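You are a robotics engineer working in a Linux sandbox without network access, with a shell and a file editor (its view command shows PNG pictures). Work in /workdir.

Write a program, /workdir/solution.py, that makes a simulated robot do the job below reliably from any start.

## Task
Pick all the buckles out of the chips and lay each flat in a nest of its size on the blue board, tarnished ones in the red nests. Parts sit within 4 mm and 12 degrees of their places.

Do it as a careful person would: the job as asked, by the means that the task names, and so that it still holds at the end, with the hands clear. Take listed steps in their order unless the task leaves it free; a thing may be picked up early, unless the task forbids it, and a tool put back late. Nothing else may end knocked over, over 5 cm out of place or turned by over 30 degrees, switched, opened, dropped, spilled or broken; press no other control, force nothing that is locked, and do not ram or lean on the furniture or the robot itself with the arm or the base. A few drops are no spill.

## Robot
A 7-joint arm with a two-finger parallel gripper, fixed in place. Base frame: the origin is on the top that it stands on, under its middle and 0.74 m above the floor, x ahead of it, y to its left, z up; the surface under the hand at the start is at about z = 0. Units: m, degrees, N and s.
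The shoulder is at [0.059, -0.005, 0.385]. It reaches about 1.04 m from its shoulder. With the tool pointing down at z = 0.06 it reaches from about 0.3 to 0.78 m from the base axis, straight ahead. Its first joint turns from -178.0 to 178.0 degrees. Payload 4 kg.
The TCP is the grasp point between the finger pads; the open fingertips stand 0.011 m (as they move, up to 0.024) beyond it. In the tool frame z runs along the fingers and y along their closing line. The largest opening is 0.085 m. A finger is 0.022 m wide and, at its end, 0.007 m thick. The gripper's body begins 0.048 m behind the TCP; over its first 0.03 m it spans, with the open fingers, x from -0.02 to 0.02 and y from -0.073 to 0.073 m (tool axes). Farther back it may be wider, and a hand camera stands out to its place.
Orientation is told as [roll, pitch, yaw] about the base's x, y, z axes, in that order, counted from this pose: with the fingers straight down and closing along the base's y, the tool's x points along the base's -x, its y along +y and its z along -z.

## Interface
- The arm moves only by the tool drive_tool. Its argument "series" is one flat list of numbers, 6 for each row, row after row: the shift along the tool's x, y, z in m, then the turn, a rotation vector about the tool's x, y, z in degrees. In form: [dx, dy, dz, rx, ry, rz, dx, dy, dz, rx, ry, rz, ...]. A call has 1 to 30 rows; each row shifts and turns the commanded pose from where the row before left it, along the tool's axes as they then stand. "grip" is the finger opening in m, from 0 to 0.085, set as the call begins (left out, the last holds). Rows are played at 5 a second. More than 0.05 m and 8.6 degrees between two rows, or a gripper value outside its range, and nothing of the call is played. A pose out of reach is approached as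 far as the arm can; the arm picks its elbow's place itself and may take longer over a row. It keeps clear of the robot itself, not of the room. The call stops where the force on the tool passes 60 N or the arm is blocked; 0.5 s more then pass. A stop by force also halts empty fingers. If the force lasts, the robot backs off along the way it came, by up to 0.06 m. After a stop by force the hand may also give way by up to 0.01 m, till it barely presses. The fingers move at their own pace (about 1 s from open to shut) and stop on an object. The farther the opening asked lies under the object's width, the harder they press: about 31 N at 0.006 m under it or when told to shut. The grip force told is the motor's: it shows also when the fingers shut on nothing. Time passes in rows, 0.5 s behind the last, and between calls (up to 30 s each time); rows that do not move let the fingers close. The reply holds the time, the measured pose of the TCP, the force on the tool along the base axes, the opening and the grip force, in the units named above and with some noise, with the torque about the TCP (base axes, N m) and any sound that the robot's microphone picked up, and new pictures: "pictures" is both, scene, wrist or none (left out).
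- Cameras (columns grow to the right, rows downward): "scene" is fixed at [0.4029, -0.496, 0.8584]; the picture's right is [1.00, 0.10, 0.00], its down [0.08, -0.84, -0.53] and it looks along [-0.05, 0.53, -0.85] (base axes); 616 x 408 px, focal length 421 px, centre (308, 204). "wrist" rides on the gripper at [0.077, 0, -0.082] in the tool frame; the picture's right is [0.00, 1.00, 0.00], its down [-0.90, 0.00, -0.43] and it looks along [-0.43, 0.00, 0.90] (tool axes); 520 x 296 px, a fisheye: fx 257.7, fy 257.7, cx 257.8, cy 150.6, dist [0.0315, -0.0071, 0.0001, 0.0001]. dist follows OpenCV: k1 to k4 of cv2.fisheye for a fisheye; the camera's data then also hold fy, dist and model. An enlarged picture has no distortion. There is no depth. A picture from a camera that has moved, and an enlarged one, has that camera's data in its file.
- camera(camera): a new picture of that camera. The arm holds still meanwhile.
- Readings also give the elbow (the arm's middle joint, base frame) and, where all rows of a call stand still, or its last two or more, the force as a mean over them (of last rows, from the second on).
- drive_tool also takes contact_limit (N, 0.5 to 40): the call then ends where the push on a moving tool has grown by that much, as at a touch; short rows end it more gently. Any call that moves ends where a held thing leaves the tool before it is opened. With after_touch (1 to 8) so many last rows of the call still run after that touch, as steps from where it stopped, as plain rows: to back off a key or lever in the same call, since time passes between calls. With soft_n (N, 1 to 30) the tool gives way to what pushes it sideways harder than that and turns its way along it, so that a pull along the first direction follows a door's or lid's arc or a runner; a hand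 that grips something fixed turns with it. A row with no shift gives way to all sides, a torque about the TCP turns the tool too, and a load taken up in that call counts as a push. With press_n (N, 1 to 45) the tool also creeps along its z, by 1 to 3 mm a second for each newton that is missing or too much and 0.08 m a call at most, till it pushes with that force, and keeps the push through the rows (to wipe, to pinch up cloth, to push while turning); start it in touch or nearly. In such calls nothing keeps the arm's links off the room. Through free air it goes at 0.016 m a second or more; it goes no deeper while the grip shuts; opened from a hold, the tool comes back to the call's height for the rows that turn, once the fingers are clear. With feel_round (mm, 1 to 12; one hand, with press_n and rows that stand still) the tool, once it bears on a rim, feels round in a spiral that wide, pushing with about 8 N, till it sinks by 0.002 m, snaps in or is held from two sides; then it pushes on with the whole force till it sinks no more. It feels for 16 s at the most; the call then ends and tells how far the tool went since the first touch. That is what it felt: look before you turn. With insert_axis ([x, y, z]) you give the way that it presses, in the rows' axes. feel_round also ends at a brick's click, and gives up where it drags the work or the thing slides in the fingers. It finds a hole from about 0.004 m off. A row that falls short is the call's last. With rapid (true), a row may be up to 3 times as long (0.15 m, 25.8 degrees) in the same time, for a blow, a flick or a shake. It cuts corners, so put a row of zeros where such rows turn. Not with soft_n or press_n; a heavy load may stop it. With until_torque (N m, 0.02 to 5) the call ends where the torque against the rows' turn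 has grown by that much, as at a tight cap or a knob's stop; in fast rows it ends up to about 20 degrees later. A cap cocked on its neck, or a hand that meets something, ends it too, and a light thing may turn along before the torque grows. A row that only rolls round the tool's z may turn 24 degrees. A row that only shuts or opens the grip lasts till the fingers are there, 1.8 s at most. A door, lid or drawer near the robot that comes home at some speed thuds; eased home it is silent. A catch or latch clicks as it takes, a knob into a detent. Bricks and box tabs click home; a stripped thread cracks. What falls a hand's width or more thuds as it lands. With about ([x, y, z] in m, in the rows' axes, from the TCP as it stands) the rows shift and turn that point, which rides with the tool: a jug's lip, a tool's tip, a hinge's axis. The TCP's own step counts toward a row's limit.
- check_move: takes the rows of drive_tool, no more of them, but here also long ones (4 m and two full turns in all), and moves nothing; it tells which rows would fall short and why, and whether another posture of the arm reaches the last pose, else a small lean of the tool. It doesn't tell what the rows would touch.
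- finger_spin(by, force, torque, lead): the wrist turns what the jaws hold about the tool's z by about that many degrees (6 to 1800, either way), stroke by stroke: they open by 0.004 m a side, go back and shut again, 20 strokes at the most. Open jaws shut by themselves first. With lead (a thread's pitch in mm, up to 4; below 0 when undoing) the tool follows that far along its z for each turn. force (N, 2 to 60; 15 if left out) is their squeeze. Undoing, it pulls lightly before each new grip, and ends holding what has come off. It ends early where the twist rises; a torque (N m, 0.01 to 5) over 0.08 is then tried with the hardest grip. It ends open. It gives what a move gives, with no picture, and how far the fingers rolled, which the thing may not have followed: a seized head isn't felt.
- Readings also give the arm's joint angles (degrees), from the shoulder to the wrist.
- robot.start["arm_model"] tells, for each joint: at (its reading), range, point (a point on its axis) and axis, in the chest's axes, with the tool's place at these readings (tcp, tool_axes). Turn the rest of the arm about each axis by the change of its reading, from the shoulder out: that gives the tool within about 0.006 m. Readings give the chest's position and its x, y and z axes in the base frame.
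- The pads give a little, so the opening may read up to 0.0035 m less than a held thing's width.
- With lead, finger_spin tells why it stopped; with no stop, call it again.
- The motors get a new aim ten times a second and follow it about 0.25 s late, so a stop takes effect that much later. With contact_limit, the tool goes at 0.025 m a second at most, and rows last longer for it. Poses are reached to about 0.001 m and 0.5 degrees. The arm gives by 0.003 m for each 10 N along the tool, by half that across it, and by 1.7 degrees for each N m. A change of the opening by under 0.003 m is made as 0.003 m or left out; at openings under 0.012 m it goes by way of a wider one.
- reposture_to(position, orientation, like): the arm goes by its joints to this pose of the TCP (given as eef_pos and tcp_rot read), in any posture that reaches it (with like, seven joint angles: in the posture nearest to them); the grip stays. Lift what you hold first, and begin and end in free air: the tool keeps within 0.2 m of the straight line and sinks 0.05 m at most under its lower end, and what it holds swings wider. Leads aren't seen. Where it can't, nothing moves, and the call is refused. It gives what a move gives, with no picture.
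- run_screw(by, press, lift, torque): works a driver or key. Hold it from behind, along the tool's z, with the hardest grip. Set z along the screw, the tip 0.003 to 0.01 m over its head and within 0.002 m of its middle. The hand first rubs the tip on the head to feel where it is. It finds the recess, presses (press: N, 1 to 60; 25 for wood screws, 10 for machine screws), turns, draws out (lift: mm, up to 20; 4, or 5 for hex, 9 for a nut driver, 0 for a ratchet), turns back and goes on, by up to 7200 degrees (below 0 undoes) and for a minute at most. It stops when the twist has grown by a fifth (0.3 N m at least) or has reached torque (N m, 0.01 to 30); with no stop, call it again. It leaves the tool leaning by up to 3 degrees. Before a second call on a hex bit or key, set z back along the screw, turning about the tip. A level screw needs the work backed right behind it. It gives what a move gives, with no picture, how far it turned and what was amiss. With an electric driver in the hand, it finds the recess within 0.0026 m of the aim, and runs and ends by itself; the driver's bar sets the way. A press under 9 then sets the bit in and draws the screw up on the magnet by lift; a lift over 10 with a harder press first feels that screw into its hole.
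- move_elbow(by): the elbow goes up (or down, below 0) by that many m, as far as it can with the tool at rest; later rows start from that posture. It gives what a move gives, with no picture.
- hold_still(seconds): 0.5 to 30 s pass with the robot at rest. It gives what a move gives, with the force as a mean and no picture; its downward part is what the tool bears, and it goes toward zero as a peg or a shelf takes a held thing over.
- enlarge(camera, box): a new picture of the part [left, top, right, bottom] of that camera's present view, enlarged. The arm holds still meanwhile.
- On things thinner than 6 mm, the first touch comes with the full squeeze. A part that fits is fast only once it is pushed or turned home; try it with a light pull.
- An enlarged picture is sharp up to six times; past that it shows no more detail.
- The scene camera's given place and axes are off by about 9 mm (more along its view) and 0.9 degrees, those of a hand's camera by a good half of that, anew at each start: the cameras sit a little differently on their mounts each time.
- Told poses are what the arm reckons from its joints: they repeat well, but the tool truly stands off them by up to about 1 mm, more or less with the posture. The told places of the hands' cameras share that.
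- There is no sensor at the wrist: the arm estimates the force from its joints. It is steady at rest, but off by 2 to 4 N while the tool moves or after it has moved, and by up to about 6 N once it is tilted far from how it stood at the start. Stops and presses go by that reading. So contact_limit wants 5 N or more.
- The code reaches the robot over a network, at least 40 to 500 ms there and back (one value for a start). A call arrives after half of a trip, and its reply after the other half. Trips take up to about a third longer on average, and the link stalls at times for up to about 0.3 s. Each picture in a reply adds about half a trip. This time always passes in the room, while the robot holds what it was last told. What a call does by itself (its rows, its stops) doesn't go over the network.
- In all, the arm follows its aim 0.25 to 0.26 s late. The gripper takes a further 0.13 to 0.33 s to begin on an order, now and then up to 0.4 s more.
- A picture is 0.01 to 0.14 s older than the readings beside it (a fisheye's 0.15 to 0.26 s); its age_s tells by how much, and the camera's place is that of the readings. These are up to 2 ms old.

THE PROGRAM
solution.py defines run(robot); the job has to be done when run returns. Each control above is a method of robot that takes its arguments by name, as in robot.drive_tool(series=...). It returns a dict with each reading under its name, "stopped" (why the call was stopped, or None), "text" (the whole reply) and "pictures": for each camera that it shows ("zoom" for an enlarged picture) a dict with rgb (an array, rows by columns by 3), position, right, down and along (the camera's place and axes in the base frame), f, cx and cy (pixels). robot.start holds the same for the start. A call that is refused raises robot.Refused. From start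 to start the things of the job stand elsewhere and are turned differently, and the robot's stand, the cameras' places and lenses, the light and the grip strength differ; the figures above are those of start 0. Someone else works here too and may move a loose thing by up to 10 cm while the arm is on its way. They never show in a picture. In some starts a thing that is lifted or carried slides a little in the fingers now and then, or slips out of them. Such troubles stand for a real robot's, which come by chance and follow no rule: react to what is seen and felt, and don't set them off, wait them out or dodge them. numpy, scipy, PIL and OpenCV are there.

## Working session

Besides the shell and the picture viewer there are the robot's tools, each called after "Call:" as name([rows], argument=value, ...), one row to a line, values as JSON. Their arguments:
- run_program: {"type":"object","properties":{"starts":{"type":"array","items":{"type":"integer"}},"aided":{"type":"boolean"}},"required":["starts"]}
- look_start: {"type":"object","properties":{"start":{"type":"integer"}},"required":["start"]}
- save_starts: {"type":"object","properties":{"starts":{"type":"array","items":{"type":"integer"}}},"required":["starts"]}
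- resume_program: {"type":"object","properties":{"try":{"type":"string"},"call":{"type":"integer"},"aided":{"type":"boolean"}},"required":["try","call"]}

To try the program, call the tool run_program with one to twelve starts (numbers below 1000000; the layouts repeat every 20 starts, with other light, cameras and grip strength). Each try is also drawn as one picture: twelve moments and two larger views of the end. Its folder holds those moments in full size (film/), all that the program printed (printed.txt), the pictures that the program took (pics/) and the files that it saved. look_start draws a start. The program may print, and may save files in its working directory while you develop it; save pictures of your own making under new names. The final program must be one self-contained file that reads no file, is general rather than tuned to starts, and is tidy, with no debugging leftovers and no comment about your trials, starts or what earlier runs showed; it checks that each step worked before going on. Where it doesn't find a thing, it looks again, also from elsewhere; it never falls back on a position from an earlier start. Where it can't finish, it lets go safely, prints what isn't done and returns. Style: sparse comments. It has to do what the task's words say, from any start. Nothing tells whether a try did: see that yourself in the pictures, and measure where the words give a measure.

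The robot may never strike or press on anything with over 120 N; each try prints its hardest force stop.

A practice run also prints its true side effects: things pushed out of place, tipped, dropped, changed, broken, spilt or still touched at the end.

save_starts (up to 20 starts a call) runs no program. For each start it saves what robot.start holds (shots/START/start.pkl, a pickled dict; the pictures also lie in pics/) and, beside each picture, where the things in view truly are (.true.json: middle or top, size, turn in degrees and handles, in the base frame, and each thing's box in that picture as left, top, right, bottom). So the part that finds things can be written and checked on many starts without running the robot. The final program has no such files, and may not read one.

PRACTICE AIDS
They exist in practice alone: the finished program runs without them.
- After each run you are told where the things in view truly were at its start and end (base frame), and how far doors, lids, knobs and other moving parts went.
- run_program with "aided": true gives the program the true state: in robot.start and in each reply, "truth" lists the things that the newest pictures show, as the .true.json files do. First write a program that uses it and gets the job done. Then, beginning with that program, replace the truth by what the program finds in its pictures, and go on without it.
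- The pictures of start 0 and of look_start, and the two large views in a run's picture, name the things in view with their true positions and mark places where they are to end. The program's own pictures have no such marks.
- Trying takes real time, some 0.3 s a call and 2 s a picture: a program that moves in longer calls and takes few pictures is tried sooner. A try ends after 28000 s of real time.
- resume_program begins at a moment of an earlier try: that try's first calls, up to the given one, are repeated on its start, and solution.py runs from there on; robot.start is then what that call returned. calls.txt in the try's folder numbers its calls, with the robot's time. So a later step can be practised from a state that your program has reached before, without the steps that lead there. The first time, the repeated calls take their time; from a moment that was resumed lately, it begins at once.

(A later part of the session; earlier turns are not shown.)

```bash
cd /workdir && cat src/f_arm.py
```

```text
# ---------------------------------------------------------------- moving and looking

class Setback(Exception):
    """A step did not work; the job can go on from a new look."""


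class Arm:
    def __init__(self, robot, room):
        self.robot, self.room = robot, room
        self.reply = robot.start
        self.mount, self.gains = np.zeros(6), np.ones(3)
        self.held, self.held_width = None, 0.0
        self.way_back = []
        self.random = np.random.default_rng(0)
        self.wound = 180 + self.reply['joint angles'][6]
        self.track_winding()

    @property
    def pose(self):
        R = Rotation.from_euler('xyz', self.reply['tcp_rot'], degrees=True).as_matrix()
        return Pose(self.reply['eef_pos'], R @ DOWN)

    @property
    def tip(self):
        return self.pose((0, 0, fingertip(self.opening)))

    @property
    def opening(self):
        return float(np.clip(self.reply['width'], 0, WIDE_OPEN))

    @property
    def lost(self):
        return self.held is not None and bool(self.opening < self.held_width - 3.5 * MM)

    def track_winding(self, path=()):
        for pose in [*path, self.pose]:
            self.wound += wrap(winding(pose) - self.wound)

    def follow(self, path, rest=0, grip=None, **options):
        """Drives through the poses; returns why it stopped short, if it did."""
        if grip is not None:
            options['grip'] = float(np.clip(grip, 0, WIDE_OPEN))
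        path = [pose for a, b in zip([self.pose, *path], path) for pose in short_steps(a, b)]
        rows = rows_along(self.pose, path) + [[0.0] * 6] * rest
        for i in range(0, len(rows), 30):
            try:
                self.reply = self.robot.drive_tool(series=sum(rows[i:i + 30], []), **options)
            except self.robot.Refused as refusal:
                raise Setback(refusal)
            options.pop('grip', None)
            done = path[i:i + 30]
            misses = [np.linalg.norm(pose.p - self.pose.p) + 0.03 * np.linalg.norm(pose.R - self.pose.R) for pose in done]
            stopped = (self.reply['stopped'] or 'the buckle has slipped out' * self.lost
                       or 'the arm fell short' * bool(done and misses[-1] > 0.01))
            if stopped and done:
                done = done[:int(np.argmin(misses))]
            self.track_winding(done)
            note('    at', self.pose.p.round(4), self.reply['tcp_rot'], 'h', round(self.wound), 'q', np.round(self.reply['joint angles']).astype(int), 'F', self.reply['force'], 'w', self.reply['width'], self.reply['grip_force'], 'e', ((self.pose.p - [self.pose, *done][-1].p) / MM).round(1), (stopped or '')[:140], '' if stopped or not done or np.linalg.norm(self.pose.p - done[-1].p) < 0.002 else ('SHORT', [(k, str(v)[:150]) for k, v in self.reply.items() if k not in robot_keys(self)]))  # DEV
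            if stopped:
                return stopped
        return None

    def move(self, goal, step=0.03, **options):
        return self.follow(between(self.pose, goal, step, 6), **options)

    def move_through(self, stops, step=0.012, **options):
        return self.follow([p for a, b in zip([self.pose, *stops], stops) for p in between(a, b, step, 6)], **options)

    def back_out(self):
        """Leaves a narrow place by the way noted for it."""
        if self.way_back:
            self.insist(self.move_through(self.way_back))
            self.way_back = []

    def settle(self, goal, step=0.01, tolerance=0.4 * MM, **options):
        for _ in range(3):
            miss = self.pose.inverse() @ goal
            if np.linalg.norm(miss.p) < tolerance and np.linalg.norm(turn_vector(miss.R)) < 0.006:
                break
            stopped = self.move(goal, step, rest=1, **options)
            if stopped:
                return stopped
        return None

    def skim(self, first, last, slack):
        """Pushes as low as the first pose toward the last, and higher each time that it is stopped short."""
        back = unit((first.p - last.p) * (1, 1, 0))
        for _ in range(3):
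            if self.settle(first, MM, 0.35 * MM, contact_limit=6):
                self.move(self.pose.shifted(0.5 * MM * UP), rest=1)
                first = self.pose
            level, height = last.at_height(first.p[2]), self.pose.p[2]
            stopped = self.move_through([level.shifted(0.004 * back), level.shifted(-MM * UP)], 0.002, rest=1, contact_limit=7)
            left, place = max((self.pose.p - last.p) @ back, 0), self.pose
            note('    stroke', round((height - last.p[2]) / MM, 1), 'to', round((place.p[2] - last.p[2]) / MM, 1), 'left', round(left / MM, 1), 'F', round(self.reply['force'] @ back, 1), 'stop' * bool(stopped))  # DEV
            self.move(place.shifted((0.003 + left * (not stopped)) * back + 1.5 * MM * UP), 0.004, rest=1)
            if left < slack:
                return
            first = Pose(place.p + 0.004 * back, last.R).at_height(max(height + 0.5 * MM, last.p[2]))

    def grip(self, opening):
        return self.follow([], rest=2, grip=opening)

    def close_gently(self, least):
        """Narrows the fingers step by step until they touch, since a hard grip shoots a chip away."""
        for opening in np.arange(least, self.opening - 3 * MM, 3.4 * MM)[::-1]:
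            self.grip(opening)
            if self.reply['grip_force'] > 1.5:
                return

    def can_follow(self, path):
        """Asks the controller; long paths are thinned to the rows that it takes."""
        keep = np.unique(np.linspace(0, len(path) - 1, min(len(path), 30)).round().astype(int))
        try:
            reply = self.robot.check_move(series=sum(rows_along(self.pose, [path[i] for i in keep]), []))
        except self.robot.Refused:
            return False
        if reply.get('would fall short'): note('    check:', str(reply['would fall short'])[:160])  # DEV
        return not reply.get('would fall short')

    def routes(self, goal, end, opening):
        """Free ways to the goal that end with this winding: straight, or through stops that grow from both ends.

        At first they also keep the elbow well ahead, and a load away from the base, where it would be hard to pick up."""
        load = self.held.pose(self.held.shape.rim[::4]) if self.held else np.zeros((0, 3))
        first, last = (self.pose, self.wound), (goal, end)

        def leeway(pose):
            beside = base_gap(pose.at_height(BASE_PLATE[0, 2]).p[None])[0] if self.held else 1
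            return np.array([self.room.clearance(pose, opening, load), elbow_lead(pose), beside])

        at_ends = [(pose.p, leeway(pose) - (MM, 0.01, 0.01)) for pose in (self.pose, goal)]

        def free(pose):
            eased = [least + np.array([0.1, 0.2, 0.2]) * np.linalg.norm(pose.p - place) for place, least in at_ends]
            return within_reach(pose) and (leeway(pose) > np.min([wished, *eased], axis=0)).all()

        def linked(a, b):
            poses = way_between(a, b, 0.018, 4)[:-1]
            return all(map(free, poses[2::4] + poses[::4] + poses[1::2]))

        def reaching(tree, stop):
            near = tree[:1] + sorted(tree[1:], key=lambda branch: effort(branch[-1], stop))[:2]
            return next((branch for branch in near if linked(branch[-1], stop)), None)

        heads, tails = [[first]], [[last]]
        for wished, spreads in (((0.012, 0.13, 0.08), (0.02, 0.05)), ((0.012, 0, -1), (0.03, 0.06, 0.09, 0.12))):
            if linked(first, last):
                yield way_between(first, last)
            for spread in spreads:
                for stop in filter(lambda stop: free(stop[0]), stops_between(first, last, 40, spread, self.random)):
                    head, tail = reaching(heads, stop), reaching(tails, stop)
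                    if head and tail:
                        stops = [*head, stop, *tail[::-1]]
                        yield [pose for a, b in zip(stops, stops[1:]) for pose in way_between(a, b)]
                    elif head or tail:
                        (heads if head else tails).append([*(head or tail), stop])

    def lift_elbow(self, allowed_sag):
        sag = (SHOULDER + high_elbow(self.pose))[2] - self.reply['elbow'][2]
        if sag > allowed_sag:
            with contextlib.suppress(self.robot.Refused):
                self.reply = self.robot.move_elbow(by=float(min(sag, 0.3)))
            note('    elbow', round(sag, 3), 'to', round((SHOULDER + high_elbow(self.pose))[2] - self.reply['elbow'][2], 3), np.round(self.reply['joint angles']).astype(int), self.reply['t'], self.reply['stopped'])  # DEV

    def drive(self, path, grip):
        """Follows a route in stages and lifts the elbow where it sags, so that the forearm keeps off the card and the walls."""
        sheet = self.room.sheet
        while path:
            close = [elbow_lead(pose) < 0.13 or bool(sheet and sheet.gap(wrist_of(pose)[None])[0] < 0.1) for pose in path[:12]]
            count = max(3, np.argmax(close)) if any(close) else 12
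            self.insist(self.follow(path[:count], int(count >= len(path)), grip))
            path, grip = path[count:], None
            self.lift_elbow(0.02 if any(close) else np.clip(0.4 * self.room.gap(np.array([self.reply['elbow']]))[0], 0.04, 0.18))

    def inch(self, path, grip):
        """Follows a route in short stages with the elbow lifted before each, as far as the arm can."""
        note('  INCH')  # DEV
        for i in range(0, len(path), 4):
            self.lift_elbow(0.01)
            if not self.can_follow(path[i:i + 4]):
                return False
            self.insist(self.follow(path[i:i + 4], 0, grip))
        self.lift_elbow(0.01)
        return True

    def travel(self, goal, then=(), grip=None, persist=False):
        """Goes to the goal if there is a way from which the arm can go on through the further poses."""
        onward = [pose for a, b in zip([goal, *then], then) for pose in between(a, b, 0.03, 8)]
        ends = [end for end in winding(goal) + np.array([-360, 0, 360]) if -25 < end < 400]
        refused = []
        for end in sorted(ends, key=lambda end: abs(end - self.wound) + 8 * max(0, 25 - end) + 5 * max(0, end - 365)):
            for path in itertools.islice(self.routes(goal, end, self.opening if grip is None else grip), 2):
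                if self.can_follow(path + onward):
                    self.drive(path, grip)
                    return True
                refused.append(path)
        return bool(persist and refused) and self.inch(refused[0], grip) and self.can_follow([goal, *onward])

    def reach(self, options):
        """Of pairs of a journey and its purpose, makes the first journey that has a way, if need be from the plain posture."""
        tried = []
        for journey, purpose in options:
            if self.travel(*journey, persist=len(tried) % 4 == 0):
                return purpose
            tried.append((journey, purpose))
        if tried:
            self.straighten()
        return next((purpose for journey, purpose in tried if self.travel(*journey)), None)

    @property
    def flipped(self):
        joints = self.reply['joint angles']
        return joints[1] < 0 or abs(joints[2]) > 110 or abs(joints[4]) > 90

    def straighten(self):
        """Takes the plain posture again, high over the tray."""
        joints = self.reply['joint angles']  # DEV
        place, heading = self.room.tray.pose((0, -0.03, 0.27)), lean_and_heading(self.pose.R)[1]
        if any(self.travel(Pose(place, aimed(heading + turn_by))) for turn_by in (0, 90, -90)):
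            side = float(bearing(place - SHOULDER))
            with contextlib.suppress(self.robot.Refused):
                self.reply = self.robot.reposture_to(position=place.tolist(), orientation=[0, 0, wrap(side + 180)],
                                                     like=[side, 20, 0, 110, 0, 50, 0])
                self.wound = 180
            self.track_winding()
        note('STRAIGHTEN', np.round(joints), np.round(self.reply['joint angles']), self.reply['stopped'])  # DEV

    @staticmethod
    def insist(stopped):
        if stopped:
            raise Setback(stopped)

    def view_by(self, control, name, **arguments):
        """A wrist picture, taken once the arm has come to rest."""
        self.reply = self.robot.hold_still(seconds=0.5)
        reply = control(camera='wrist', **arguments)
        self.shot = reply  # DEV
        return View(reply['pictures'][name], self.pose, self.opening, self.mount, self.gains)

    def wide_view(self):
        return self.view_by(self.robot.camera, 'wrist')

    def close_view(self, point, radius):
        """An enlarged wrist picture of a ball round the point."""
        lens = View(self.robot.start['pictures']['wrist'])
        camera = self.pose @ CAMERA
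        half = int(np.clip(lens.f * np.arctan(radius / np.linalg.norm(point - camera.p)), 44, lens.size[1] // 2))
        x, y = np.clip(lens.project(point, camera), half, lens.size - half).astype(int).tolist()
        return self.view_by(self.robot.enlarge, 'zoom', box=[x - half, y - half, x + half, y + half])

    def viewpoints(self, point, distance, heading=None, slant=0.0):
        """Tool poses that show the point above the fingers; slant is the wished angle from straight down."""
        heading = lean_and_heading(self.pose.R)[1] if heading is None else heading
        sight = CAMERA.R @ about('x', 10)[:, 2]
        options = sorted((abs(change) + 3 * abs(extra) + 200 * (scale - 1), change, extra, scale)
                         for change in range(-180, 180, 15) for extra in (0, -10, 10, 20, 30, 45, 60, -20, -30)
                         for scale in (1, 1.25, 1.6))
        for lead, (_, change, extra, scale) in itertools.product((0.13, 0.06), options):
            R = aimed(heading + change, 15.5 - slant - extra)
            tool = Pose(point - R @ (CAMERA.p + sight * distance * scale), R)
            if (within_reach(tool) and elbow_lead(tool) > lead and 10 < winding(tool)
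                    and self.room.clearance(tool, WIDE_OPEN) > 0.015
                    and not hidden(tool(CAMERA.p), point + 0.02 * np.r_[np.eye(3)[:2], -np.eye(3)[:2]], [BASE_PLATE]).any()):
                yield tool

    def face(self, point, distance, heading=None, slant=0.0):
        for tool in itertools.islice(self.viewpoints(point, distance, heading, slant), 0, 40, 4):
            try:
                if self.travel(tool, grip=WIDE_OPEN):
                    return
            except Setback:
                self.lift_elbow(0.01)
        raise Setback('no place to look from')

    def look_at(self, point, distance, radius, heading=None, slant=0.0):
        self.face(point, distance, heading, slant)
        return self.close_view(point, radius)
```

```bash
cd /workdir && cat src/d_kit.py
```

```text
# ---------------------------------------------------------------- board and tray

SIZES = {'small': np.array([28.0, 33.0, 4.0]) * MM, 'medium': np.array([35.0, 41.3, 5.0]) * MM,
         'large': np.array([45.0, 53.1, 6.0]) * MM}
BOARD_HALF = np.array([0.1495, 0.129])
BOARD_TOP, SEAT, REST, WALL_TOP = 0.0114, 0.0163, 0.018, 0.0242
OVER_WALL = WALL_TOP + 0.7 * MM
BOARD_FITTINGS = [box((-0.06, 0.06), (-0.132, -0.127), (0, 0.013))] + [
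    box((s * 0.135, s * 0.15), (t * 0.114, t * 0.129), (0.01, 0.017)) for s in (-1, 1) for t in (-1, 1)]
NEST_PITCH = 0.0722
NEST_ROWS = [('small', -0.09395), ('small', -0.04197), ('medium', 0.01615), ('large', 0.0865)]
RELIEF_CELLS = 1240
BOARD_CONTRAST = 0.02
TRAY_HALF, TRAY_RIM, TRAY_FLOOR, CHIP_TOP = np.array([0.1825, 0.139]), 0.036, 0.004, 0.018


class Nest:
    def __init__(self, size, x, y, red):
        self.size, self.red = size, red
        self.place = np.array([x, y, 0.0])
        self.seat = Pose(self.place + (REST + SIZES[size][2] / 2) * UP)
        self.kind = 'tarnished' if red else size
        self.buckle, self.tries, self.grips = None, 0, None
        width, length, _ = SIZES[size] / 2
        outer, end, gap, pad = width + 4.37 * MM, length + 4.45 * MM, 0.55 * length, width - 3.25 * MM
        self.half = np.array([outer, end])
        top, stub, wall, bevel = 2.15 * MM, 3.76 * MM, 3.47 * MM, WALL_TOP - 3.3 * MM
        self.boxes = [box((-pad, pad), (-length, length), (0, SEAT))]
        lines = []
        for s in (-1, 1):
            self.boxes += [box((-outer, outer), (s * end, s * (end - top)), (0, WALL_TOP)),
                           box((-outer, outer), (s * end, s * (end - wall)), (0, bevel))]
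            for y, z, half in ((end, WALL_TOP, outer), (end - top, WALL_TOP, pad), (end, BOARD_TOP, outer),
                               (end - wall, SEAT, pad)):
                lines.append(((-0.9 * half, s * y, z), (0.9 * half, s * y, z), 8))
            lines.append(((s * pad, -gap, SEAT), (s * pad, gap, SEAT), 8))
            for t in (-1, 1):
                self.boxes += [box((t * outer, t * (outer - top)), (s * gap, s * end), (0, WALL_TOP)),
                               box((t * outer, t * (outer - stub)), (s * gap, s * end), (0, bevel))]
                for x, z in ((outer, WALL_TOP), (outer - top, WALL_TOP), (outer - stub, BOARD_TOP), (outer, BOARD_TOP)):
                    lines.append(((t * x, s * (gap + MM), z), (t * x, s * (end - 4.5 * MM), z), 4))
                lines.append(((t * (outer - 0.6 * MM), s * gap, WALL_TOP), (t * (outer - 1.4 * MM), s * gap, WALL_TOP), 2))
        self.boxes = [b + self.place for b in self.boxes]
        self.points = np.vstack([np.linspace(a, b, n) for a, b, n in lines]) + self.place
        self.tangents = np.vstack([[unit(np.subtract(b, a))] * n for a, b, n in lines])


class Board:
    """The board's x runs along its rows of nests, its y from the small nests to the large."""

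    def __init__(self, pose):
        self.pose = pose
        self.nests = [Nest(size, (column - 1.5) * NEST_PITCH, y, row == 0 and column >= 2)
                      for row, (size, y) in enumerate(NEST_ROWS) for column in range(4)]
        self.relief = np.zeros((RELIEF_CELLS, RELIEF_CELLS), np.float32)
        for corners in [np.array([(*-BOARD_HALF, 0), (*BOARD_HALF, BOARD_TOP)])] + [b for n in self.nests for b in n.boxes]:
            (x0, y0), (x1, y1) = self.cells(corners + [[-0.4 * MM], [0.4 * MM]])
            self.relief[x0:x1 + 1, y0:y1 + 1] = np.maximum(self.relief[x0:x1 + 1, y0:y1 + 1], corners[1, 2])

    @staticmethod
    def cells(local):
        return np.clip(local[:, :2] / (0.25 * MM) + RELIEF_CELLS / 2, 0, RELIEF_CELLS - 1).astype(int)

    def height(self, points):
        return self.relief[tuple(self.cells(self.pose.local(points)).T)]

    @classmethod
    def find(cls, views):
        grid = floor_grid((0.2, 0), 0.7, 0.005, SEAT)
        blue, seen = colour_map(views, 'blue', grid)
        red = colour_map(views, 'red', grid)[0]
        red_nests = [n for n in cls(Pose()).nests if n.red]

        def pattern(x, y):
            beyond = np.maximum(abs(x) - BOARD_HALF[0], abs(y) - BOARD_HALF[1])
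            nests = sum((abs(x - n.place[0]) < n.half[0]) & (abs(y - n.place[1]) < n.half[1]) for n in red_nests)
            return (beyond < 0) * (1.0 - nests) - 2.0 * ((beyond > 0) & (beyond < 0.02)), 8.0 * nests

        score, pose = best_placement(grid, [(blue - 0.3) * seen / 0.7, red], pattern, 0.23)
        note('board', round(score, 2), pose.p.round(3), round(pose.yaw))  # DEV
        return cls(pose) if score > 0.3 else None

    def edges(self, view, nests, pose=None):
        """The points and tangents of those nests that the picture shows, in the board's frame."""
        pose = pose or self.pose
        eye, points, tangents = pose.local(view.pose.p), [], []
        for nest in nests:
            near = [n for n in self.nests if apart(n.place, nest.place) < 0.071]
            seen = ~hidden(eye, nest.points, [b for n in near for b in n.boxes])
            points.append(nest.points[seen])
            tangents.append(nest.tangents[seen])
        points, tangents = np.vstack(points), np.vstack(tangents)
        plain = cv2.erode(view.colour('board'), np.ones((5, 5)))
        seen = view.shows(pose(points)) & (view.sample(plain, view.project(pose(points))) > 0.9)
        return points[seen], tangents[seen]

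    def align(self, view, nests, reach):
        """The shift along the board that lays these nests best on the picture's edges, or None."""
        points, tangents = self.edges(view, nests)
        if len(points) < 40:
            return None
        shifts = floor_grid((0, 0), reach, max(reach / 35, 0.25 * MM), 0).reshape(-1, 3)
        _, normals = view.outline(self.pose(points), tangents @ self.pose.R.T)
        strength = view.edge_strength(view.project(self.pose(points + shifts[:, None])), normals)
        return shifts[(strength ** 2 / (strength ** 2 + BOARD_CONTRAST ** 2)).mean(1).argmax()]

    def refine(self, view, nests, pose, spread, reaches):
        points, tangents = self.edges(view, nests, pose)
        camera = view.pose

        def model(x):
            moved = pose.nudged(x)
            return [(view, camera, moved(points), tangents @ moved.R.T)]

        return pose.nudged(fit_edges(model, np.zeros(6), spread, reaches, BOARD_CONTRAST))

    def seen_in(self, view, point):
        """The board's pose as this picture shows it near the point."""
        nests = [n for n in self.nests if apart(self.pose(n.place), point) < 0.1]
        return self.refine(view, nests, self.pose, [0.7 * MM, 0.7 * MM, 0.4 * MM, 1e-4, 1e-4, 0.002],
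                           np.array([0.8, 0.6, 0.5]) * MM)

    def sighting(self, view, reach):
        """Points of the board and where the picture shows them, or None."""
        shifts = [(nest.place + SEAT * UP, self.align(view, [nest], reach)) for nest in self.nests]
        shifts = [(place, shift) for place, shift in shifts if shift is not None]
        if len(shifts) < 4:
            return None
        places, shifts = map(np.array, zip(*shifts))
        pixels = view.project(self.pose(places + shifts))
        spread = np.array([0.02, 0.02, 0.01, 0.01, 0.01, 0.04])
        fit = least_squares(lambda x: np.r_[(view.project(self.pose.nudged(x)(places)) - pixels).ravel(), x / spread],
                            np.r_[np.median(shifts, axis=0), 0, 0, 0], x_scale=spread, loss='soft_l1')
        pose = self.refine(view, self.nests, self.pose.nudged(fit.x), spread, np.array([1.5, 1, 1, 0.7, 0.7]) * MM)
        points, tangents = self.edges(view, self.nests, pose)
        support = edge_support(view, pose(points), tangents @ pose.R.T, BOARD_CONTRAST).mean()
        note('  board view', len(places), len(points), support.round(2), pose.p.round(4), round(pose.yaw, 2), round(pose.tilt, 2))  # DEV
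        return (view, points[::5], view.project(pose(points[::5]))) if support > 0.45 else None

    def calibrate(self, views, mount):
        """Fits the board's pose and the camera's mount to pictures from several sides."""
        for reach in (0.024, 0.005):
            sightings = [s for s in (self.sighting(view, reach) for view in views) if s]
            if len(sightings) < 3:
                return False

            def misses(x):
                pose = self.pose.nudged([x[6], x[7], 0, 0, 0, x[8]])
                return [(view.project(pose(points), view.told.nudged(x)) - pixels) / view.f
                        * np.linalg.norm(pose(points.mean(0)) - view.told.p) for view, points, pixels in sightings]

            def residuals(x):
                return np.concatenate([np.r_[m.mean(0) / (0.5 * MM), (m - m.mean(0)).ravel() / (0.1 * MM * len(m) ** 0.5)]
                                       for m in misses(x)] + [x[:3] / 0.004, x[3:6] / 0.006])

            x = least_squares(residuals, np.r_[mount, 0, 0, 0], x_scale=0.01).x
            worst = max(np.linalg.norm(m, axis=1).mean() for m in misses(x))
            note('calibrated', (x[:3] / MM).round(2), np.degrees(x[3:6]).round(2), 'miss', [(np.linalg.norm(m, axis=1).mean() / MM).round(2) for m in misses(x)])  # DEV
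            mount[:] = x[:6]
            self.pose = self.pose.nudged([x[6], x[7], 0, 0, 0, x[8]])
        note('board at', self.pose.p.round(4), round(self.pose.yaw, 2))  # DEV
        return worst < 1.5 * MM


class Tray:
    """The tray's x runs along its length, its y away from the robot."""

    def __init__(self, pose):
        self.pose = pose if pose.R[:, 1] @ pose.p > 0 else pose @ Pose(R=about('z', 180))

    @classmethod
    def find(cls, views):
        grid = floor_grid((0.3, 0), 0.65, 0.004, 0.01)
        chips, seen = colour_map(views, 'chip', grid)
        chips += colour_map(views, 'red', grid)[0]
        heap = np.minimum(cv2.GaussianBlur(cv2.morphologyEx(chips, cv2.MORPH_CLOSE, np.ones((7, 7))), (0, 0), 1) / 0.2, 1)

        def pattern(x, y):
            beyond = np.maximum(abs(x) - TRAY_HALF[0], abs(y) - TRAY_HALF[1])
            return [1.0 * (beyond < -0.01) - 2.0 * ((beyond > 0.005) & (beyond < 0.035))]

        score, pose = best_placement(grid, [(heap - 0.3) * seen / 0.7], pattern, 0.28)
        note('tray', round(score, 2), pose.p.round(3), round(pose.yaw))  # DEV
        return cls(pose) if score > 0.3 else None

    def align(self, views, steps):
        points, normals = rounded(TRAY_HALF[0], -TRAY_HALF[1], TRAY_HALF[1], 0.012, 0.012, 0.01)
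        points, normals = np.c_[points, np.full(len(points), TRAY_RIM)], np.c_[normals, np.zeros(len(points))]
        for step in steps:
            tries = [self.pose.nudged(np.array([x, y, 0, 0, 0, 4 * yaw]) * step)
                     for x, y, yaw in itertools.product(range(-3, 4), range(-3, 4), range(-2, 3))]
            self.pose = best_outline(tries, points, -step * normals, views)
        note('tray aligned', self.pose.p.round(4), round(self.pose.yaw, 1))  # DEV

    def gains(self, views):
        """The factors on red, green and blue that make the tray's floor grey."""
        floor = self.pose(floor_grid((0, 0), 0.11, 0.002, 0.005).reshape(-1, 3))
        colours = np.vstack([view.sample(view.rgb, view.project(floor[view.shows(floor)])) for view in views])
        high, low = colours.max(1), colours.min(1)
        grey = colours[(low > 0.75 * high) & (low > 40) & (high < 235)]
        return np.median(grey.mean(1, keepdims=True) / grey, axis=0) if len(grey) > 100 else np.ones(3)

    def holds(self, point, margin=0.0):
        return (np.abs(self.pose.local(point)[..., :2]) < TRAY_HALF - margin).all(-1)


class Sheet:
    """The leaning card behind the board; its frame lies at the middle of its lower edge, z up its face."""

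    def __init__(self, board):
        self.foot = board.pose @ Pose((0.14, 0.168, 0))
        self.half = 0.33

    @property
    def pose(self):
        return self.foot @ Pose(R=about('x', -21))

    def align(self, views):
        self.half = 0.212
        lean = about('x', -21)
        lower = [((x, 0, 0), (0, 0, 1)) for x in np.linspace(-0.2, 0.2, 40)]
        sides = [((s * self.half, 0, z), (-s, 0, 0)) for s in (-1, 1) for z in np.linspace(0.01, 0.16, 20)]
        points, inward = (np.array(part) @ lean.T for part in zip(*lower, *sides))
        for step, count in ((0.005, 22), (0.002, 5)):
            tries = [self.foot.nudged(np.array([x, y, 0, 0, 0, 5 * yaw]) * step)
                     for x, y, yaw in itertools.product(range(-count, count + 1), range(-5, 6), range(-3, 4))]
            self.foot = best_outline(tries, points, 0.004 * inward, views)

    def gap(self, points):
        x, y, z = self.pose.local(points).T
        outside = np.array([abs(x) - self.half, -y, z - 0.305])
        return np.linalg.norm(np.maximum(outside, 0), axis=0) + np.minimum(outside.max(0), 0)


class Room:
    """What is known of the things that the hand has to keep clear of."""

    def __init__(self):
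        self.board = self.tray = self.sheet = None
        self.snags = np.zeros((0, 4))  # x, y, z and a weight, where a finger may have been stopped

    def ground(self, points):
        """The height of the table, tray or board under the points."""
        tray = np.where(self.tray.holds(points, 0.011), TRAY_FLOOR, TRAY_RIM * self.tray.holds(points, -0.002))
        return np.maximum(tray, self.board.height(points))

    def rise(self, points):
        """How far the points have to rise to be above the ground."""
        return (self.ground(points) - points[:, 2]).max()

    def gap(self, points):
        gap = np.minimum(base_gap(points), points[:, 2])
        if self.tray:
            beyond = (np.abs(self.tray.pose.local(points)[:, :2]) - TRAY_HALF).max(1)
            gap = np.minimum.reduce([gap, np.maximum(np.abs(beyond + 0.004) - 0.004, points[:, 2] - TRAY_RIM),
                                     np.maximum(beyond, points[:, 2] - CHIP_TOP - 0.008)])
        if self.board:
            local = self.board.pose.local(points)
            gap = np.minimum.reduce([gap, box_gap(local, box((-0.14, 0.14), (-0.12, 0.12), (0, WALL_TOP))),
                                     box_gap(local, np.array([(*-BOARD_HALF, 0), (*BOARD_HALF, BOARD_TOP)])),
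                                     self.sheet.gap(points), 0.355 - local[:, 1], local[:, 0] + 0.35])
        return gap

    def body_gap(self, tool, opening):
        """The room round all of the hand but the fingers, which only have to keep off the robot."""
        hand = Hand.at(opening)
        return min((self.gap(tool(hand.body)) - hand.radii).min(), base_gap(tool(hand.fingers)).min())

    def clearance(self, tool, opening, load=np.zeros((0, 3))):
        return min(self.body_gap(tool, opening), self.gap(tool(np.vstack([Hand.at(opening).fingers, load]))).min())

    def admits(self, tool, *openings):
        return within_reach(tool) and all(self.body_gap(tool, opening) > 2.2 * MM for opening in openings)
```

```bash
cd /workdir && cat src/e_buckle.py
```

```text
# ---------------------------------------------------------------- buckles

# Outline and slots of the large buckle in mm: half width, ends along y, corner radii. The tab is at +y.
CONTOURS = [(22.3, -26.5, 26.5, 8.1, 13.7), (15.2, 6.1, 11.15, 2.2, 2.2),
            (16.3, -4.3, 1.1, 2.2, 2.2), (16.2, -21.3, -9.3, 3.2, 3.2)]
METAL_CONTRAST = 0.035
MAP_STEP = 0.7 * MM
CHIP_TOPS = [(0.015, (0.0052, 0.0056)), (0.0195, (0.0073, 0.0078))]
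FLIPPED = Pose(R=about('y', 180))


class Shape:
    """The edges of a buckle, which is a slightly arched plate."""

    def __init__(self, size):
        loops = [rounded(*contour, 1.8) for contour in CONTOURS]
        flat = np.vstack([points for points, _ in loops])
        normals = np.vstack([n * (1 if i == 0 else -1) for i, (_, n) in enumerate(loops)])
        along = flat[:, 1] / 26.5
        self.scale = SIZES[size][0] / 45
        self.upper = np.c_[flat, 2.4 - 2.0 * along ** 2 - 0.63 * along ** 4] * self.scale
        self.lower = self.upper - 2.7 * self.scale * UP
        self.normals = np.c_[normals, np.zeros(len(flat))]
        self.tangents = np.cross(UP, self.normals)
        self.outer = np.arange(len(flat)) < len(loops[0][0])
        self.metal = self.upper - 1.6 * self.scale * self.normals
        self.rim = np.vstack([self.upper[self.outer], self.lower[self.outer]])


SHAPES = {size: Shape(size) for size in SIZES}


class Buckle:
    def __init__(self, size, pose):
        self.size, self.pose, self.shape = size, pose, SHAPES[size]
        self.score, self.covered, self.tarnish = 0.0, 0.0, 0.0
        self.tries, self.misses, self.shoves, self.guesses = 0, 0, 0, []
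        self.clean = False  # known to be face up and free of chips

    def exposed(self, view):
        """Which edge points the picture could show, and which of them are not under a chip."""
        metal = self.pose(self.shape.metal)
        shown = view.shows(metal) & view.shows(self.pose(self.shape.upper))
        return shown, shown & (view.sample(view.colour('chip'), view.project(metal)) < 0.5)

    def faces(self, view):
        shape = self.shape
        return (shape.upper, shape.lower) if self.pose.local(view.pose.p)[2] > 0 else (shape.lower, shape.upper)

    def edges(self, view):
        near, far = self.faces(view)
        free = self.exposed(view)[1]
        wall = free & ((unit(self.pose.local(view.pose.p) - far) * self.shape.normals).sum(1) > 0.25)
        return np.vstack([near[free], far[wall]]), np.vstack([self.shape.tangents[free], self.shape.tangents[wall]])

    def fit(self, views, reaches, shift=0.003, depth=0.003, tilt=0.2):
        edges = [(view, view.pose, *self.edges(view)) for view in views]

        def moved(x):
            return Pose(self.pose.p + x[:3], turn(x[3:]) @ self.pose.R)

        def model(x):
            pose = moved(x)
            return [(view, camera, pose(points), tangents @ pose.R.T) for view, camera, points, tangents in edges]

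        self.pose = moved(fit_edges(model, np.zeros(6), [shift, shift, depth, tilt, tilt, 0.15],
                                    np.array(reaches) * MM, METAL_CONTRAST))
        return self.judge(views)

    def judge(self, views):
        """Scores the pose from below 0 to about 1 by the edges that the pictures show at it."""
        scores, covered, tarnish = [], [], []
        for view in views:
            shown, free = self.exposed(view)
            tangents = self.shape.tangents[free] @ self.pose.R.T
            near, far = (edge_support(view, self.pose(face[free]), tangents, METAL_CONTRAST) for face in self.faces(view))
            wall = (unit(self.pose.local(view.pose.p)) * self.shape.normals[free]).sum(1) > 0
            support = np.where(wall, np.maximum(near, (near + 2 * far) / 3), near)
            scores.append((1.4 * (support - 0.3).sum() - 0.08 * (shown & ~free).sum()) / max(shown.sum(), 0.7 * len(shown)))
            covered.append(1 - free.sum() / max(shown.sum(), 1))
            tarnish.append(view.sample(view.colour('tarnish'), view.project(self.pose(self.shape.metal[free]))).mean()
                         if free.any() else 0)
        self.score, self.covered, self.tarnish = np.mean(scores), np.mean(covered), np.mean(tarnish)
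        return self

    def at(self, pose):
        moved = copy.copy(self)
        moved.pose = pose
        return moved

    def refit(self, views, **spread):
        return self.at(self.pose).fit(views, (1.5, 1.0, 0.8), **spread).fit(views, (0.6, 0.5, 0.4), **spread)

    def expect(self, seat, short, farthest):
        """Notes that the buckle should lie so far short of the seat, and may lie anywhere up to the farthest."""
        self.pose, self.misses = seat @ resting(short), 0
        self.guesses = [seat @ resting(s) for s in np.arange(-0.002, farthest + 0.007, 0.002)]

    def by_guesses(self, views):
        """The fits that keep to the height and tilt of a guess, which a slanted look could not tell."""
        fits = [(guess, self.at(guess).refit(views, depth=0.0003, tilt=0.03)) for guess in self.guesses]
        return [fit for guess, fit in fits if abs(guess.local(fit.pose.p)[1]) < 1.6 * MM and abs(fit.pose.p[2] - guess.p[2]) < MM]

    def is_view_of(self, other, eye):
        """Whether this is the other buckle, taken for nearer to the eye or farther."""
        miss = np.linalg.norm(np.cross(other.pose.p - eye, unit(self.pose.p - eye)))
        return miss < 0.004 and self.pose.R[:, 1] @ other.pose.R[:, 1] > 0.97

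    @property
    def laden(self):
        return self.covered > 0.03

    @property
    def face_up(self):
        return self.pose.R[2, 2] > 0

    @property
    def frame(self):
        """The pose with z on the side that is up."""
        return self.pose if self.face_up else self.pose @ FLIPPED

    @property
    def kind(self):
        return 'tarnished' if self.size == 'small' and self.tarnish > 0.055 else self.size

    def __repr__(self):  # DEV
        return f'<{self.kind} {(self.pose.p / MM).round(1)} yaw {self.pose.yaw:.1f} tilt {self.pose.tilt:.1f} s {self.score:.2f} c {self.covered:.2f} b {self.tarnish:.2f}>'  # DEV


def direction_field(view, grid):
    """The picture's edges on the grid, as strength times the cosine and sine of twice their direction."""
    pixels = view.project(grid)
    blur = max(0.5, 0.35 * np.linalg.norm(pixels[1, 0] - pixels[0, 0]))
    image = view.sample(cv2.GaussianBlur(np.log(view.rgb + 20), (0, 0), blur), pixels)
    gy, gx = np.gradient(image, axis=(0, 1))
    field = np.dstack([(gx * gx - gy * gy).mean(2), 2 * (gx * gy).mean(2)])
    energy = (gx * gx + gy * gy).mean(2)
    field /= (energy + 0.15 * cv2.GaussianBlur(energy, (0, 0), 2) + 0.05 ** 2)[..., None]
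    return (field * view.shows(grid.reshape(-1, 3)).reshape(*grid.shape[:2], 1)).astype(np.float32)


def flat_tops(view, centre):
    """Rows of x, y, z and a weight on the round tops of upright chips, which a finger cannot push aside."""
    step, rows = 0.4 * MM, []
    x, y, _ = np.moveaxis(floor_grid((0, 0), 0.009, step, 0), -1, 0)
    distance, twice = np.hypot(x, y), 2 * np.arctan2(y, x)
    for height, radii in CHIP_TOPS:
        grid = floor_grid(centre, 0.05, step, height)
        field, cover = direction_field(view, grid), 0
        for radius in radii:
            ring = np.exp(-0.5 * ((distance - radius) / (0.35 * MM)) ** 2)
            score = sum(cv2.filter2D(field[..., i], -1, ring * wave(twice) / ring.sum()) for i, wave in enumerate((np.cos, np.sin)))
            cover = np.maximum(cover, cv2.dilate(np.clip((score - 0.38) / 0.3, 0, 1) ** 2, (distance < radius).astype(np.uint8)))
        rows.append(np.dstack([grid, cover])[::4, ::4].reshape(-1, 4))
    return np.vstack([part[part[:, 3] > 0.05] for part in rows])


def templates(size, slanted):
    """Maps from a buckle's plane to the grid, for all turns and, if slanted, foreshortenings."""
    squeezes = [(1, 0)] + [(0.87, a) for a in range(0, 180, 45)] * slanted + [(0.74, a) for a in range(0, 180, 30)] * slanted
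    for (factor, direction), yaw in itertools.product(squeezes, range(0, 360, 6 if size == 'small' else 5)):
        along = about('z', direction)[:2, 0]
        yield (np.eye(2) - (1 - factor) * np.outer(along, along)) @ about('z', yaw)[:2, :2]


def poses_for(shape, mapping, centre, eye):
    """The level pose for a plain turn, else the two tilted ones that look like the mapping from the eye."""
    u, factors, vt = np.linalg.svd(mapping)
    level = np.eye(3)
    level[:2, :2] = u @ vt
    if factors[1] > 0.99:
        return [Pose(centre - shape.scale * UP, level)]
    sight, axis = unit(eye - centre), np.r_[u[:, 0], 0]
    facing = turn(swing(UP, sight))
    slant = np.arccos(np.clip(factors[1] * np.sqrt(1 - (sight[:2] @ u[:, 1]) ** 2), 0, 1))
    return [Pose(centre - shape.scale * UP, facing @ turn(axis * s * slant) @ level) for s in (-1, 1)]


def search(view, centre, half, sizes, slanted=('small',), places=12, choices=2):
    """The buckles that the picture shows round the centre, the clearest first."""
    grid = floor_grid(centre, half + 0.036, MAP_STEP, centre[2])
    count, side = len(grid), fft.next_fast_len(len(grid), True)
    coloured = view.sample(np.maximum(view.colour('chip'), view.colour('board')), view.project(grid))
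    field = direction_field(view, grid) * (1 - cv2.erode(coloured, np.ones((3, 3))))[..., None]
    spectrum = fft.rfft2(cv2.GaussianBlur(field, (0, 0), 0.7).transpose(2, 0, 1), (side, side))
    margin = int(0.036 / MAP_STEP)
    inner = (slice(margin, count - margin),) * 2
    proposals = []
    for size in sizes:
        shape, mappings = SHAPES[size], list(templates(size, size in slanted))
        best, which = np.full((2, count - 2 * margin, count - 2 * margin), -1.0), np.zeros((2, *grid[inner].shape[:2]), int)
        for index, mapping in enumerate(mappings):
            tangents = unit(shape.tangents[:, :2] @ mapping.T)
            column, row = np.round(-shape.upper[:, :2] @ mapping.T / MAP_STEP).astype(int).T
            stamp = np.zeros((2, side, side), np.float32)
            stamp[:, row, column] = tangents[:, 1] ** 2 - tangents[:, 0] ** 2, -2 * tangents[:, 0] * tangents[:, 1]
            score = fft.irfft2((spectrum * fft.rfft2(stamp)).sum(0), (side, side))[inner] / len(tangents)
            layer = int(np.linalg.det(mapping) < 0.99)
            which[layer][score > best[layer]] = index
            np.maximum(best[layer], score, out=best[layer])
        for scores, indices in zip(best, which):
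            for row, column in zip(*np.nonzero((scores == cv2.dilate(scores, np.ones((5, 5)))) & (scores > 0.09))):
                proposals.append((scores[row, column] * (shape.scale / MM) ** 0.5, size,
                                  mappings[indices[row, column]], grid[inner][row, column]))
    proposals.sort(key=lambda proposal: -proposal[0])
    found, tried = [], []
    for _, size, mapping, place in proposals:
        if len(tried) >= places * choices:
            break
        if (sum(apart(place, other) < 0.012 for other in tried) >= choices
                or any(b.score > 0.55 and apart(place, b.pose.p) < 0.6 * SIZES[b.size][1] for b in found)):
            continue
        tried.append(place)
        for pose in poses_for(SHAPES[size], mapping, place, view.pose.p):
            found.append(Buckle(size, pose).fit([view], (1.3, 1.0, 0.8), depth=0.002))
            found[-1].fit([view], (0.7, 0.5), depth=0.002)
    return distinct(found)


def find_held(view, expected):
    """The buckle in the fingers, which may have slid and swung between the pads."""
    points, tangents = (part[::2] for part in (expected.shape.upper, expected.shape.tangents))
    shifts = np.array([(x, 0, z) for x in range(-8, 9) for z in range(-6, 9, 2)]) * MM @ view.tool.R.T
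    seen = expected.exposed(view)[0][::2]
    proposals = []
    for pitch in range(-35, 36, 7):
        pose = Pose(expected.pose.p, turn(view.tool.R[:, 1] * np.radians(pitch)) @ expected.pose.R)
        _, normals = view.outline(pose(points[seen]), tangents[seen] @ pose.R.T)
        strength = view.edge_strength(view.project(pose(points[seen]) + shifts[:, None]), normals)
        support = (strength ** 2 / (strength ** 2 + METAL_CONTRAST ** 2)).sum(1)
        proposals += [(support[i], pose.shifted(shifts[i])) for i in np.argsort(support)[-2:]]
    poses = [expected.pose] + [pose for _, pose in sorted(proposals, key=lambda proposal: -proposal[0])[:4]]
    return max((expected.at(pose).refit([view], depth=0.002) for pose in poses), key=lambda buckle: buckle.score)


class Stray:
    """A chip, or a buckle on its edge, on the table or board; the pose's x runs along it."""

    def __init__(self, blob, coloured):
        R = min((about('z', yaw) for yaw in range(0, 180, 3)), key=lambda R: np.ptp(blob @ R[:, 1]))
        low, high = (blob @ R).min(0), (blob @ R).max(0)
        self.pose, (self.length, self.width, _) = Pose(R @ (low + high) / 2, R), high - low
        self.coloured = coloured > 0.3
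        self.is_chip = self.coloured or self.length < 0.026

    def __repr__(self):  # DEV
        return f'<stray {(self.pose.p / MM).round()} {self.length / MM:.0f}x{self.width / MM:.0f} chip {self.is_chip}>'  # DEV


def strays(view, room, centre, half, buckles):
    """What lies on the table or board round the centre beside these buckles."""
    grid = floor_grid(centre, half, MM, 0.004 + SEAT * (room.board.height(centre[None])[0] > 0))
    points, pixels, eye, board = grid.reshape(-1, 3), view.project(grid), view.pose.p, room.board.pose
    on_table = eye + (points - eye) * eye[2] / (eye[2] - points[0, 2])
    redness, blue, chip, value, saturation = (view.sample(view.colour(name), pixels).ravel()
                                              for name in ('redness', 'blue', 'chip', 'value', 'saturation'))

    def behind(pose, *boxes):
        return hidden(pose.local(eye), pose.local(on_table), boxes)

    over_board = behind(board, box(*np.outer(BOARD_HALF + 0.002, (-1, 1)), (0, BOARD_TOP + 0.002)))
    known = ((base_gap(points) < 0.008) | behind(Pose(), BASE_PLATE + [[-0.004], [0.004]]) | behind(board, *BOARD_FITTINGS)
             | behind(room.tray.pose, box(*np.outer(TRAY_HALF + 0.004, (-1, 1)), (0, TRAY_RIM + MM)))
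             | behind(room.sheet.pose, box((-0.225, 0.225), (-0.012, 0.1), (-0.02, 0.33))))
    for buckle in buckles:
        if apart(buckle.pose.p, centre) < 1.5 * half + 0.04:
            known |= behind(buckle.pose, np.outer((-0.5, 0.5), SIZES[buckle.size] + 0.005)) & (over_board | (chip < 0.5))
    shown = view.shows(points)
    table = shown & ~known & ~over_board
    usual = np.median(redness[table]) if table.sum() > 500 else np.inf
    plain = ((abs(redness - usual + 0.05) < 0.11) | (value < 0.2) | (over_board & (blue > 0.3))) & (chip < 0.5)
    for nest in room.board.nests:
        if nest.red:
            plain |= (saturation > 0.3) & behind(board @ Pose(nest.place), box(*np.outer(nest.half + 0.002, (-1, 1)), (0, OVER_WALL)))
    odd = (~known & ~(plain & shown)).reshape(grid.shape[:2]).astype(np.uint8)
    odd = cv2.morphologyEx(cv2.morphologyEx(odd, cv2.MORPH_OPEN, np.ones((2, 2))), cv2.MORPH_CLOSE, np.ones((3, 3)))
    count, labels = cv2.connectedComponents(np.pad(odd, 1, constant_values=1))
    blobs = [labels[1:-1, 1:-1].ravel() == label for label in range(2, count)]
    things = [Stray(points[blob], chip[blob].mean()) for blob in blobs if blob.sum() > 25 and shown[blob].all()]
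    return [thing for thing in things if thing.length < 0.075 and thing.width > 1.5 * MM]


def distinct(buckles):
    kept = []
    for buckle in sorted(buckles, key=lambda b: -b.score):
        if all(apart(buckle.pose.p, k.pose.p) > 0.35 * (SIZES[k.size][0] + SIZES[buckle.size][0]) for k in kept):
            kept.append(buckle)
    return kept
```

```bash
cd /workdir && cat src/c_view.py
```

```text
# ---------------------------------------------------------------- pictures

class View:
    """A picture with its camera; mount corrects the camera's told pose and gains its colour cast."""

    def __init__(self, picture, tool=None, opening=WIDE_OPEN, mount=np.zeros(6), gains=np.ones(3)):
        axes = np.array([picture['right'], picture['down'], picture['along']], float).T
        u, _, vt = np.linalg.svd(axes)
        self.told = Pose(picture['position'], u @ vt)
        self.rgb = (picture['rgb'] * gains).astype(np.float32)
        self.f, self.centre = picture['f'], np.array([picture['cx'], picture['cy']])
        self.dist = picture['dist'] if picture.get('model') == 'fisheye' else None
        self.size = np.array(self.rgb.shape[1::-1])
        self.tool, self.opening, self.mount = tool, opening, mount
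        self.cache = {}

    @property
    def pose(self):
        return self.told.nudged(self.mount)

    def project(self, points, pose=None):
        q = (pose or self.pose).local(points)
        if self.dist is None:
            return self.centre + self.f * q[..., :2] / np.maximum(q[..., 2:], 1e-4)
        r = np.linalg.norm(q[..., :2], axis=-1, keepdims=True) + 1e-12
        angle = np.arctan2(r, q[..., 2:])
        bent = angle * np.polyval([*self.dist[::-1], 1], angle ** 2)
        return self.centre + self.f * q[..., :2] * bent / r

    def inside(self, pixels, margin=2):
        return ((pixels > margin) & (pixels < self.size - 1 - margin)).all(-1)

    def shows(self, points):
        """Which points are in the picture and not behind the hand or the base plate."""
        eye = self.pose.p
        seen = self.inside(self.project(points)) & ~hidden(eye, points, [BASE_PLATE])
        if self.tool is not None:
            grown = [b + [[-MM], [MM]] for b in hand_boxes(self.opening)[:6]]
            seen &= ~hidden(self.tool.local(eye), self.tool.local(points), grown)
        return seen

    def sample(self, image, pixels):
        pixels = np.asarray(pixels, np.float32)
        if pixels.size == 0:
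            return np.zeros(pixels.shape[:-1] + image.shape[2:])
        if pixels.ndim == 2:
            return self.sample(image, pixels[None])[0]
        return cv2.remap(image, pixels[..., 0], pixels[..., 1], cv2.INTER_LINEAR, borderMode=cv2.BORDER_REPLICATE)

    def colour(self, name):
        if 'blue' not in self.cache:
            smooth = cv2.GaussianBlur(self.rgb / 255, (0, 0), 0.8)
            hue, saturation, value = cv2.split(cv2.cvtColor(smooth, cv2.COLOR_RGB2HSV))
            for key, middle, spread, least in COLOURS:
                mask = (np.abs(wrap(hue - middle)) < spread) & (saturation > least) & (value > 0.07)
                self.cache[key] = mask.astype(np.float32)
            self.cache.update(saturation=saturation, value=value)
            self.cache['chip'] = np.maximum(self.cache['pink'], self.cache['teal'])
            self.cache['board'] = np.maximum(self.cache['blue'], self.cache['red'])
            red, green, blue = cv2.split(np.log(smooth + 0.05))
            self.cache['redness'] = np.log((smooth[..., 0] + 0.1) / (smooth[..., 1] + 0.1))
            self.cache['tarnish'] = np.minimum((red - blue) / 2, green - blue)
        return self.cache[name]

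    @property
    def gradients(self):
        """The structure tensor of the logarithmic colours."""
        if 'gradients' not in self.cache:
            image = cv2.GaussianBlur(np.log(self.rgb + 20), (0, 0), 0.9)
            gy, gx = np.gradient(image, axis=(0, 1))
            self.cache['gradients'] = np.dstack([(gx * gx).mean(2), (gx * gy).mean(2), (gy * gy).mean(2)])
        return self.cache['gradients']

    def edge_strength(self, pixels, normals):
        xx, xy, yy = np.moveaxis(self.sample(self.gradients, pixels), -1, 0)
        nx, ny = normals[..., 0], normals[..., 1]
        across = np.maximum(xx * nx * nx + 2 * xy * nx * ny + yy * ny * ny, 0)
        return np.maximum(np.sqrt(across) - np.sqrt(np.maximum(xx + yy - across, 0)), 0)

    def outline(self, points, tangents, pose=None):
        pixels = self.project(points, pose)
        along = unit(self.project(points + 1e-4 * tangents, pose) - pixels)
        return pixels, along[:, ::-1] * (1, -1)


COLOURS = [('blue', 225, 22, 0.25), ('red', 5, 15, 0.45), ('pink', 346, 11, 0.36), ('teal', 168, 24, 0.40)]


def fit_edges(model, start, spread, reaches, contrast):
    """Moves the parameters until the model's edges lie on the pictures' edges.

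    model(x) gives (view, camera pose, points, tangents) for each picture; spread is how far
    each parameter is expected to be from start, and reaches how many metres to search."""
    x = np.array(start, float)
    spread = np.asarray(spread, float)
    for reach in reaches:
        now = model(x)
        tried = [model(x + d) for d in np.diag(spread * 1e-3)]
        slopes, offsets, likelihoods, widths = [], [], [], []
        for i, (view, camera, points, tangents) in enumerate(now):
            if len(points) == 0:
                continue
            pixels, normals = view.outline(points, tangents, camera)
            width = max(0.7, reach * view.f / np.linalg.norm(points.mean(0) - camera.p) / 2)
            steps = np.linspace(-2.5 * width, 2.5 * width, 41)
            profile = view.edge_strength(pixels[:, None] + steps[:, None] * normals[:, None], normals[:, None])
            profile = cv2.GaussianBlur(profile.astype(np.float32), (5, 1), 0.25 / (steps[1] - steps[0]) + 0.3)
            before, middle, after = profile[:, :-2], profile[:, 1:-1], profile[:, 2:]
            peak = (middle > before) & (middle >= after) & view.inside(pixels)[:, None]
            shift = np.clip((after - before) / (4 * middle - 2 * before - 2 * after + 1e-9), -0.5, 0.5)
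            offsets.append(steps[1:-1] + shift * (steps[1] - steps[0]))
            likelihoods.append(peak * middle ** 2 / (middle ** 2 + contrast ** 2) * (1 + np.minimum(middle / contrast, 4)) / 3)
            slopes.append(np.stack([((view.project(t[i][2], t[i][1]) - pixels) * normals).sum(1) for t in tried], 1) * 1e3)
            widths.append(np.full(len(points), width))
        if not slopes:
            break
        J, offset, likelihood = np.vstack(slopes), np.vstack(offsets), np.vstack(likelihoods)
        width, step = np.concatenate(widths), np.zeros(len(x))
        for _ in range(4):
            weight = likelihood * np.exp(-0.5 * ((offset - (J @ step)[:, None]) / width[:, None]) ** 2)
            weight /= (weight.sum(1, keepdims=True) + 0.15) * (2 * width[:, None]) ** 2
            normal = J.T @ (J * weight.sum(1, keepdims=True)) + np.eye(len(x))
            step = np.linalg.solve(normal, J.T @ (weight * offset).sum(1) - (x - start) / spread)
        x += step * spread
    return x


def edge_support(view, points, tangents, contrast):
    """For each point, from 0 to 1, how clearly an edge of its direction runs through it."""
    pixels, normals = view.outline(points, tangents)
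    strength = view.edge_strength(pixels, normals)
    return strength ** 2 / (strength ** 2 + contrast ** 2)


def best_outline(poses, points, inward, views):
    """The pose at which a grey or white thing's outline parts it best from the green table."""
    total = np.zeros(len(poses))
    for view in views:
        seen = view.shows(poses[len(poses) // 2](points))
        for side in (1, -1):
            places = np.stack([pose(points[seen] + side * inward[seen]) for pose in poses])
            total += side * np.clip(view.sample(view.colour('redness'), view.project(places)), -0.2, 0.02).sum(1)
    return poses[int(total.argmax())]


def floor_grid(centre, half, step, z):
    xs = np.arange(-half, half + step / 2, step)
    x, y = np.meshgrid(xs + centre[0], xs + centre[1])
    return np.dstack([x, y, np.full_like(x, z)])


def colour_map(views, name, grid):
    """On a grid of places, the share of the pictures that show that colour there, and where any shows them."""
    total, count = np.zeros(grid.shape[:2], np.float32), np.zeros(grid.shape[:2], np.float32)
    for view in views:
        seen = view.shows(grid.reshape(-1, 3)).reshape(grid.shape[:2])
        total += seen * view.sample(view.colour(name), view.project(grid))
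        count += seen
    return total / np.maximum(count, 1), count > 0


def best_placement(grid, maps, pattern, half):
    """The level pose at which pattern(x, y), one weight for each map, agrees best with the maps."""
    step = grid[0, 1, 0] - grid[0, 0, 0]
    cells = int(half / step)
    patch = floor_grid((0, 0), cells * step, step, 0)
    stack = cv2.copyMakeBorder(np.dstack(maps).astype(np.float32), *[cells] * 4, cv2.BORDER_CONSTANT)
    best = (-np.inf, None)
    for yaw in range(0, 360, 3):
        local = patch @ about('z', yaw)
        template = np.dstack(pattern(local[..., 0], local[..., 1])).astype(np.float32)
        _, score, _, (column, row) = cv2.minMaxLoc(cv2.matchTemplate(stack, template, cv2.TM_CCORR))
        score /= np.maximum(template, 0).sum()
        if score > best[0]:
            best = (score, Pose(grid[row, column] * (1, 1, 0), about('z', yaw)))
    return best
```

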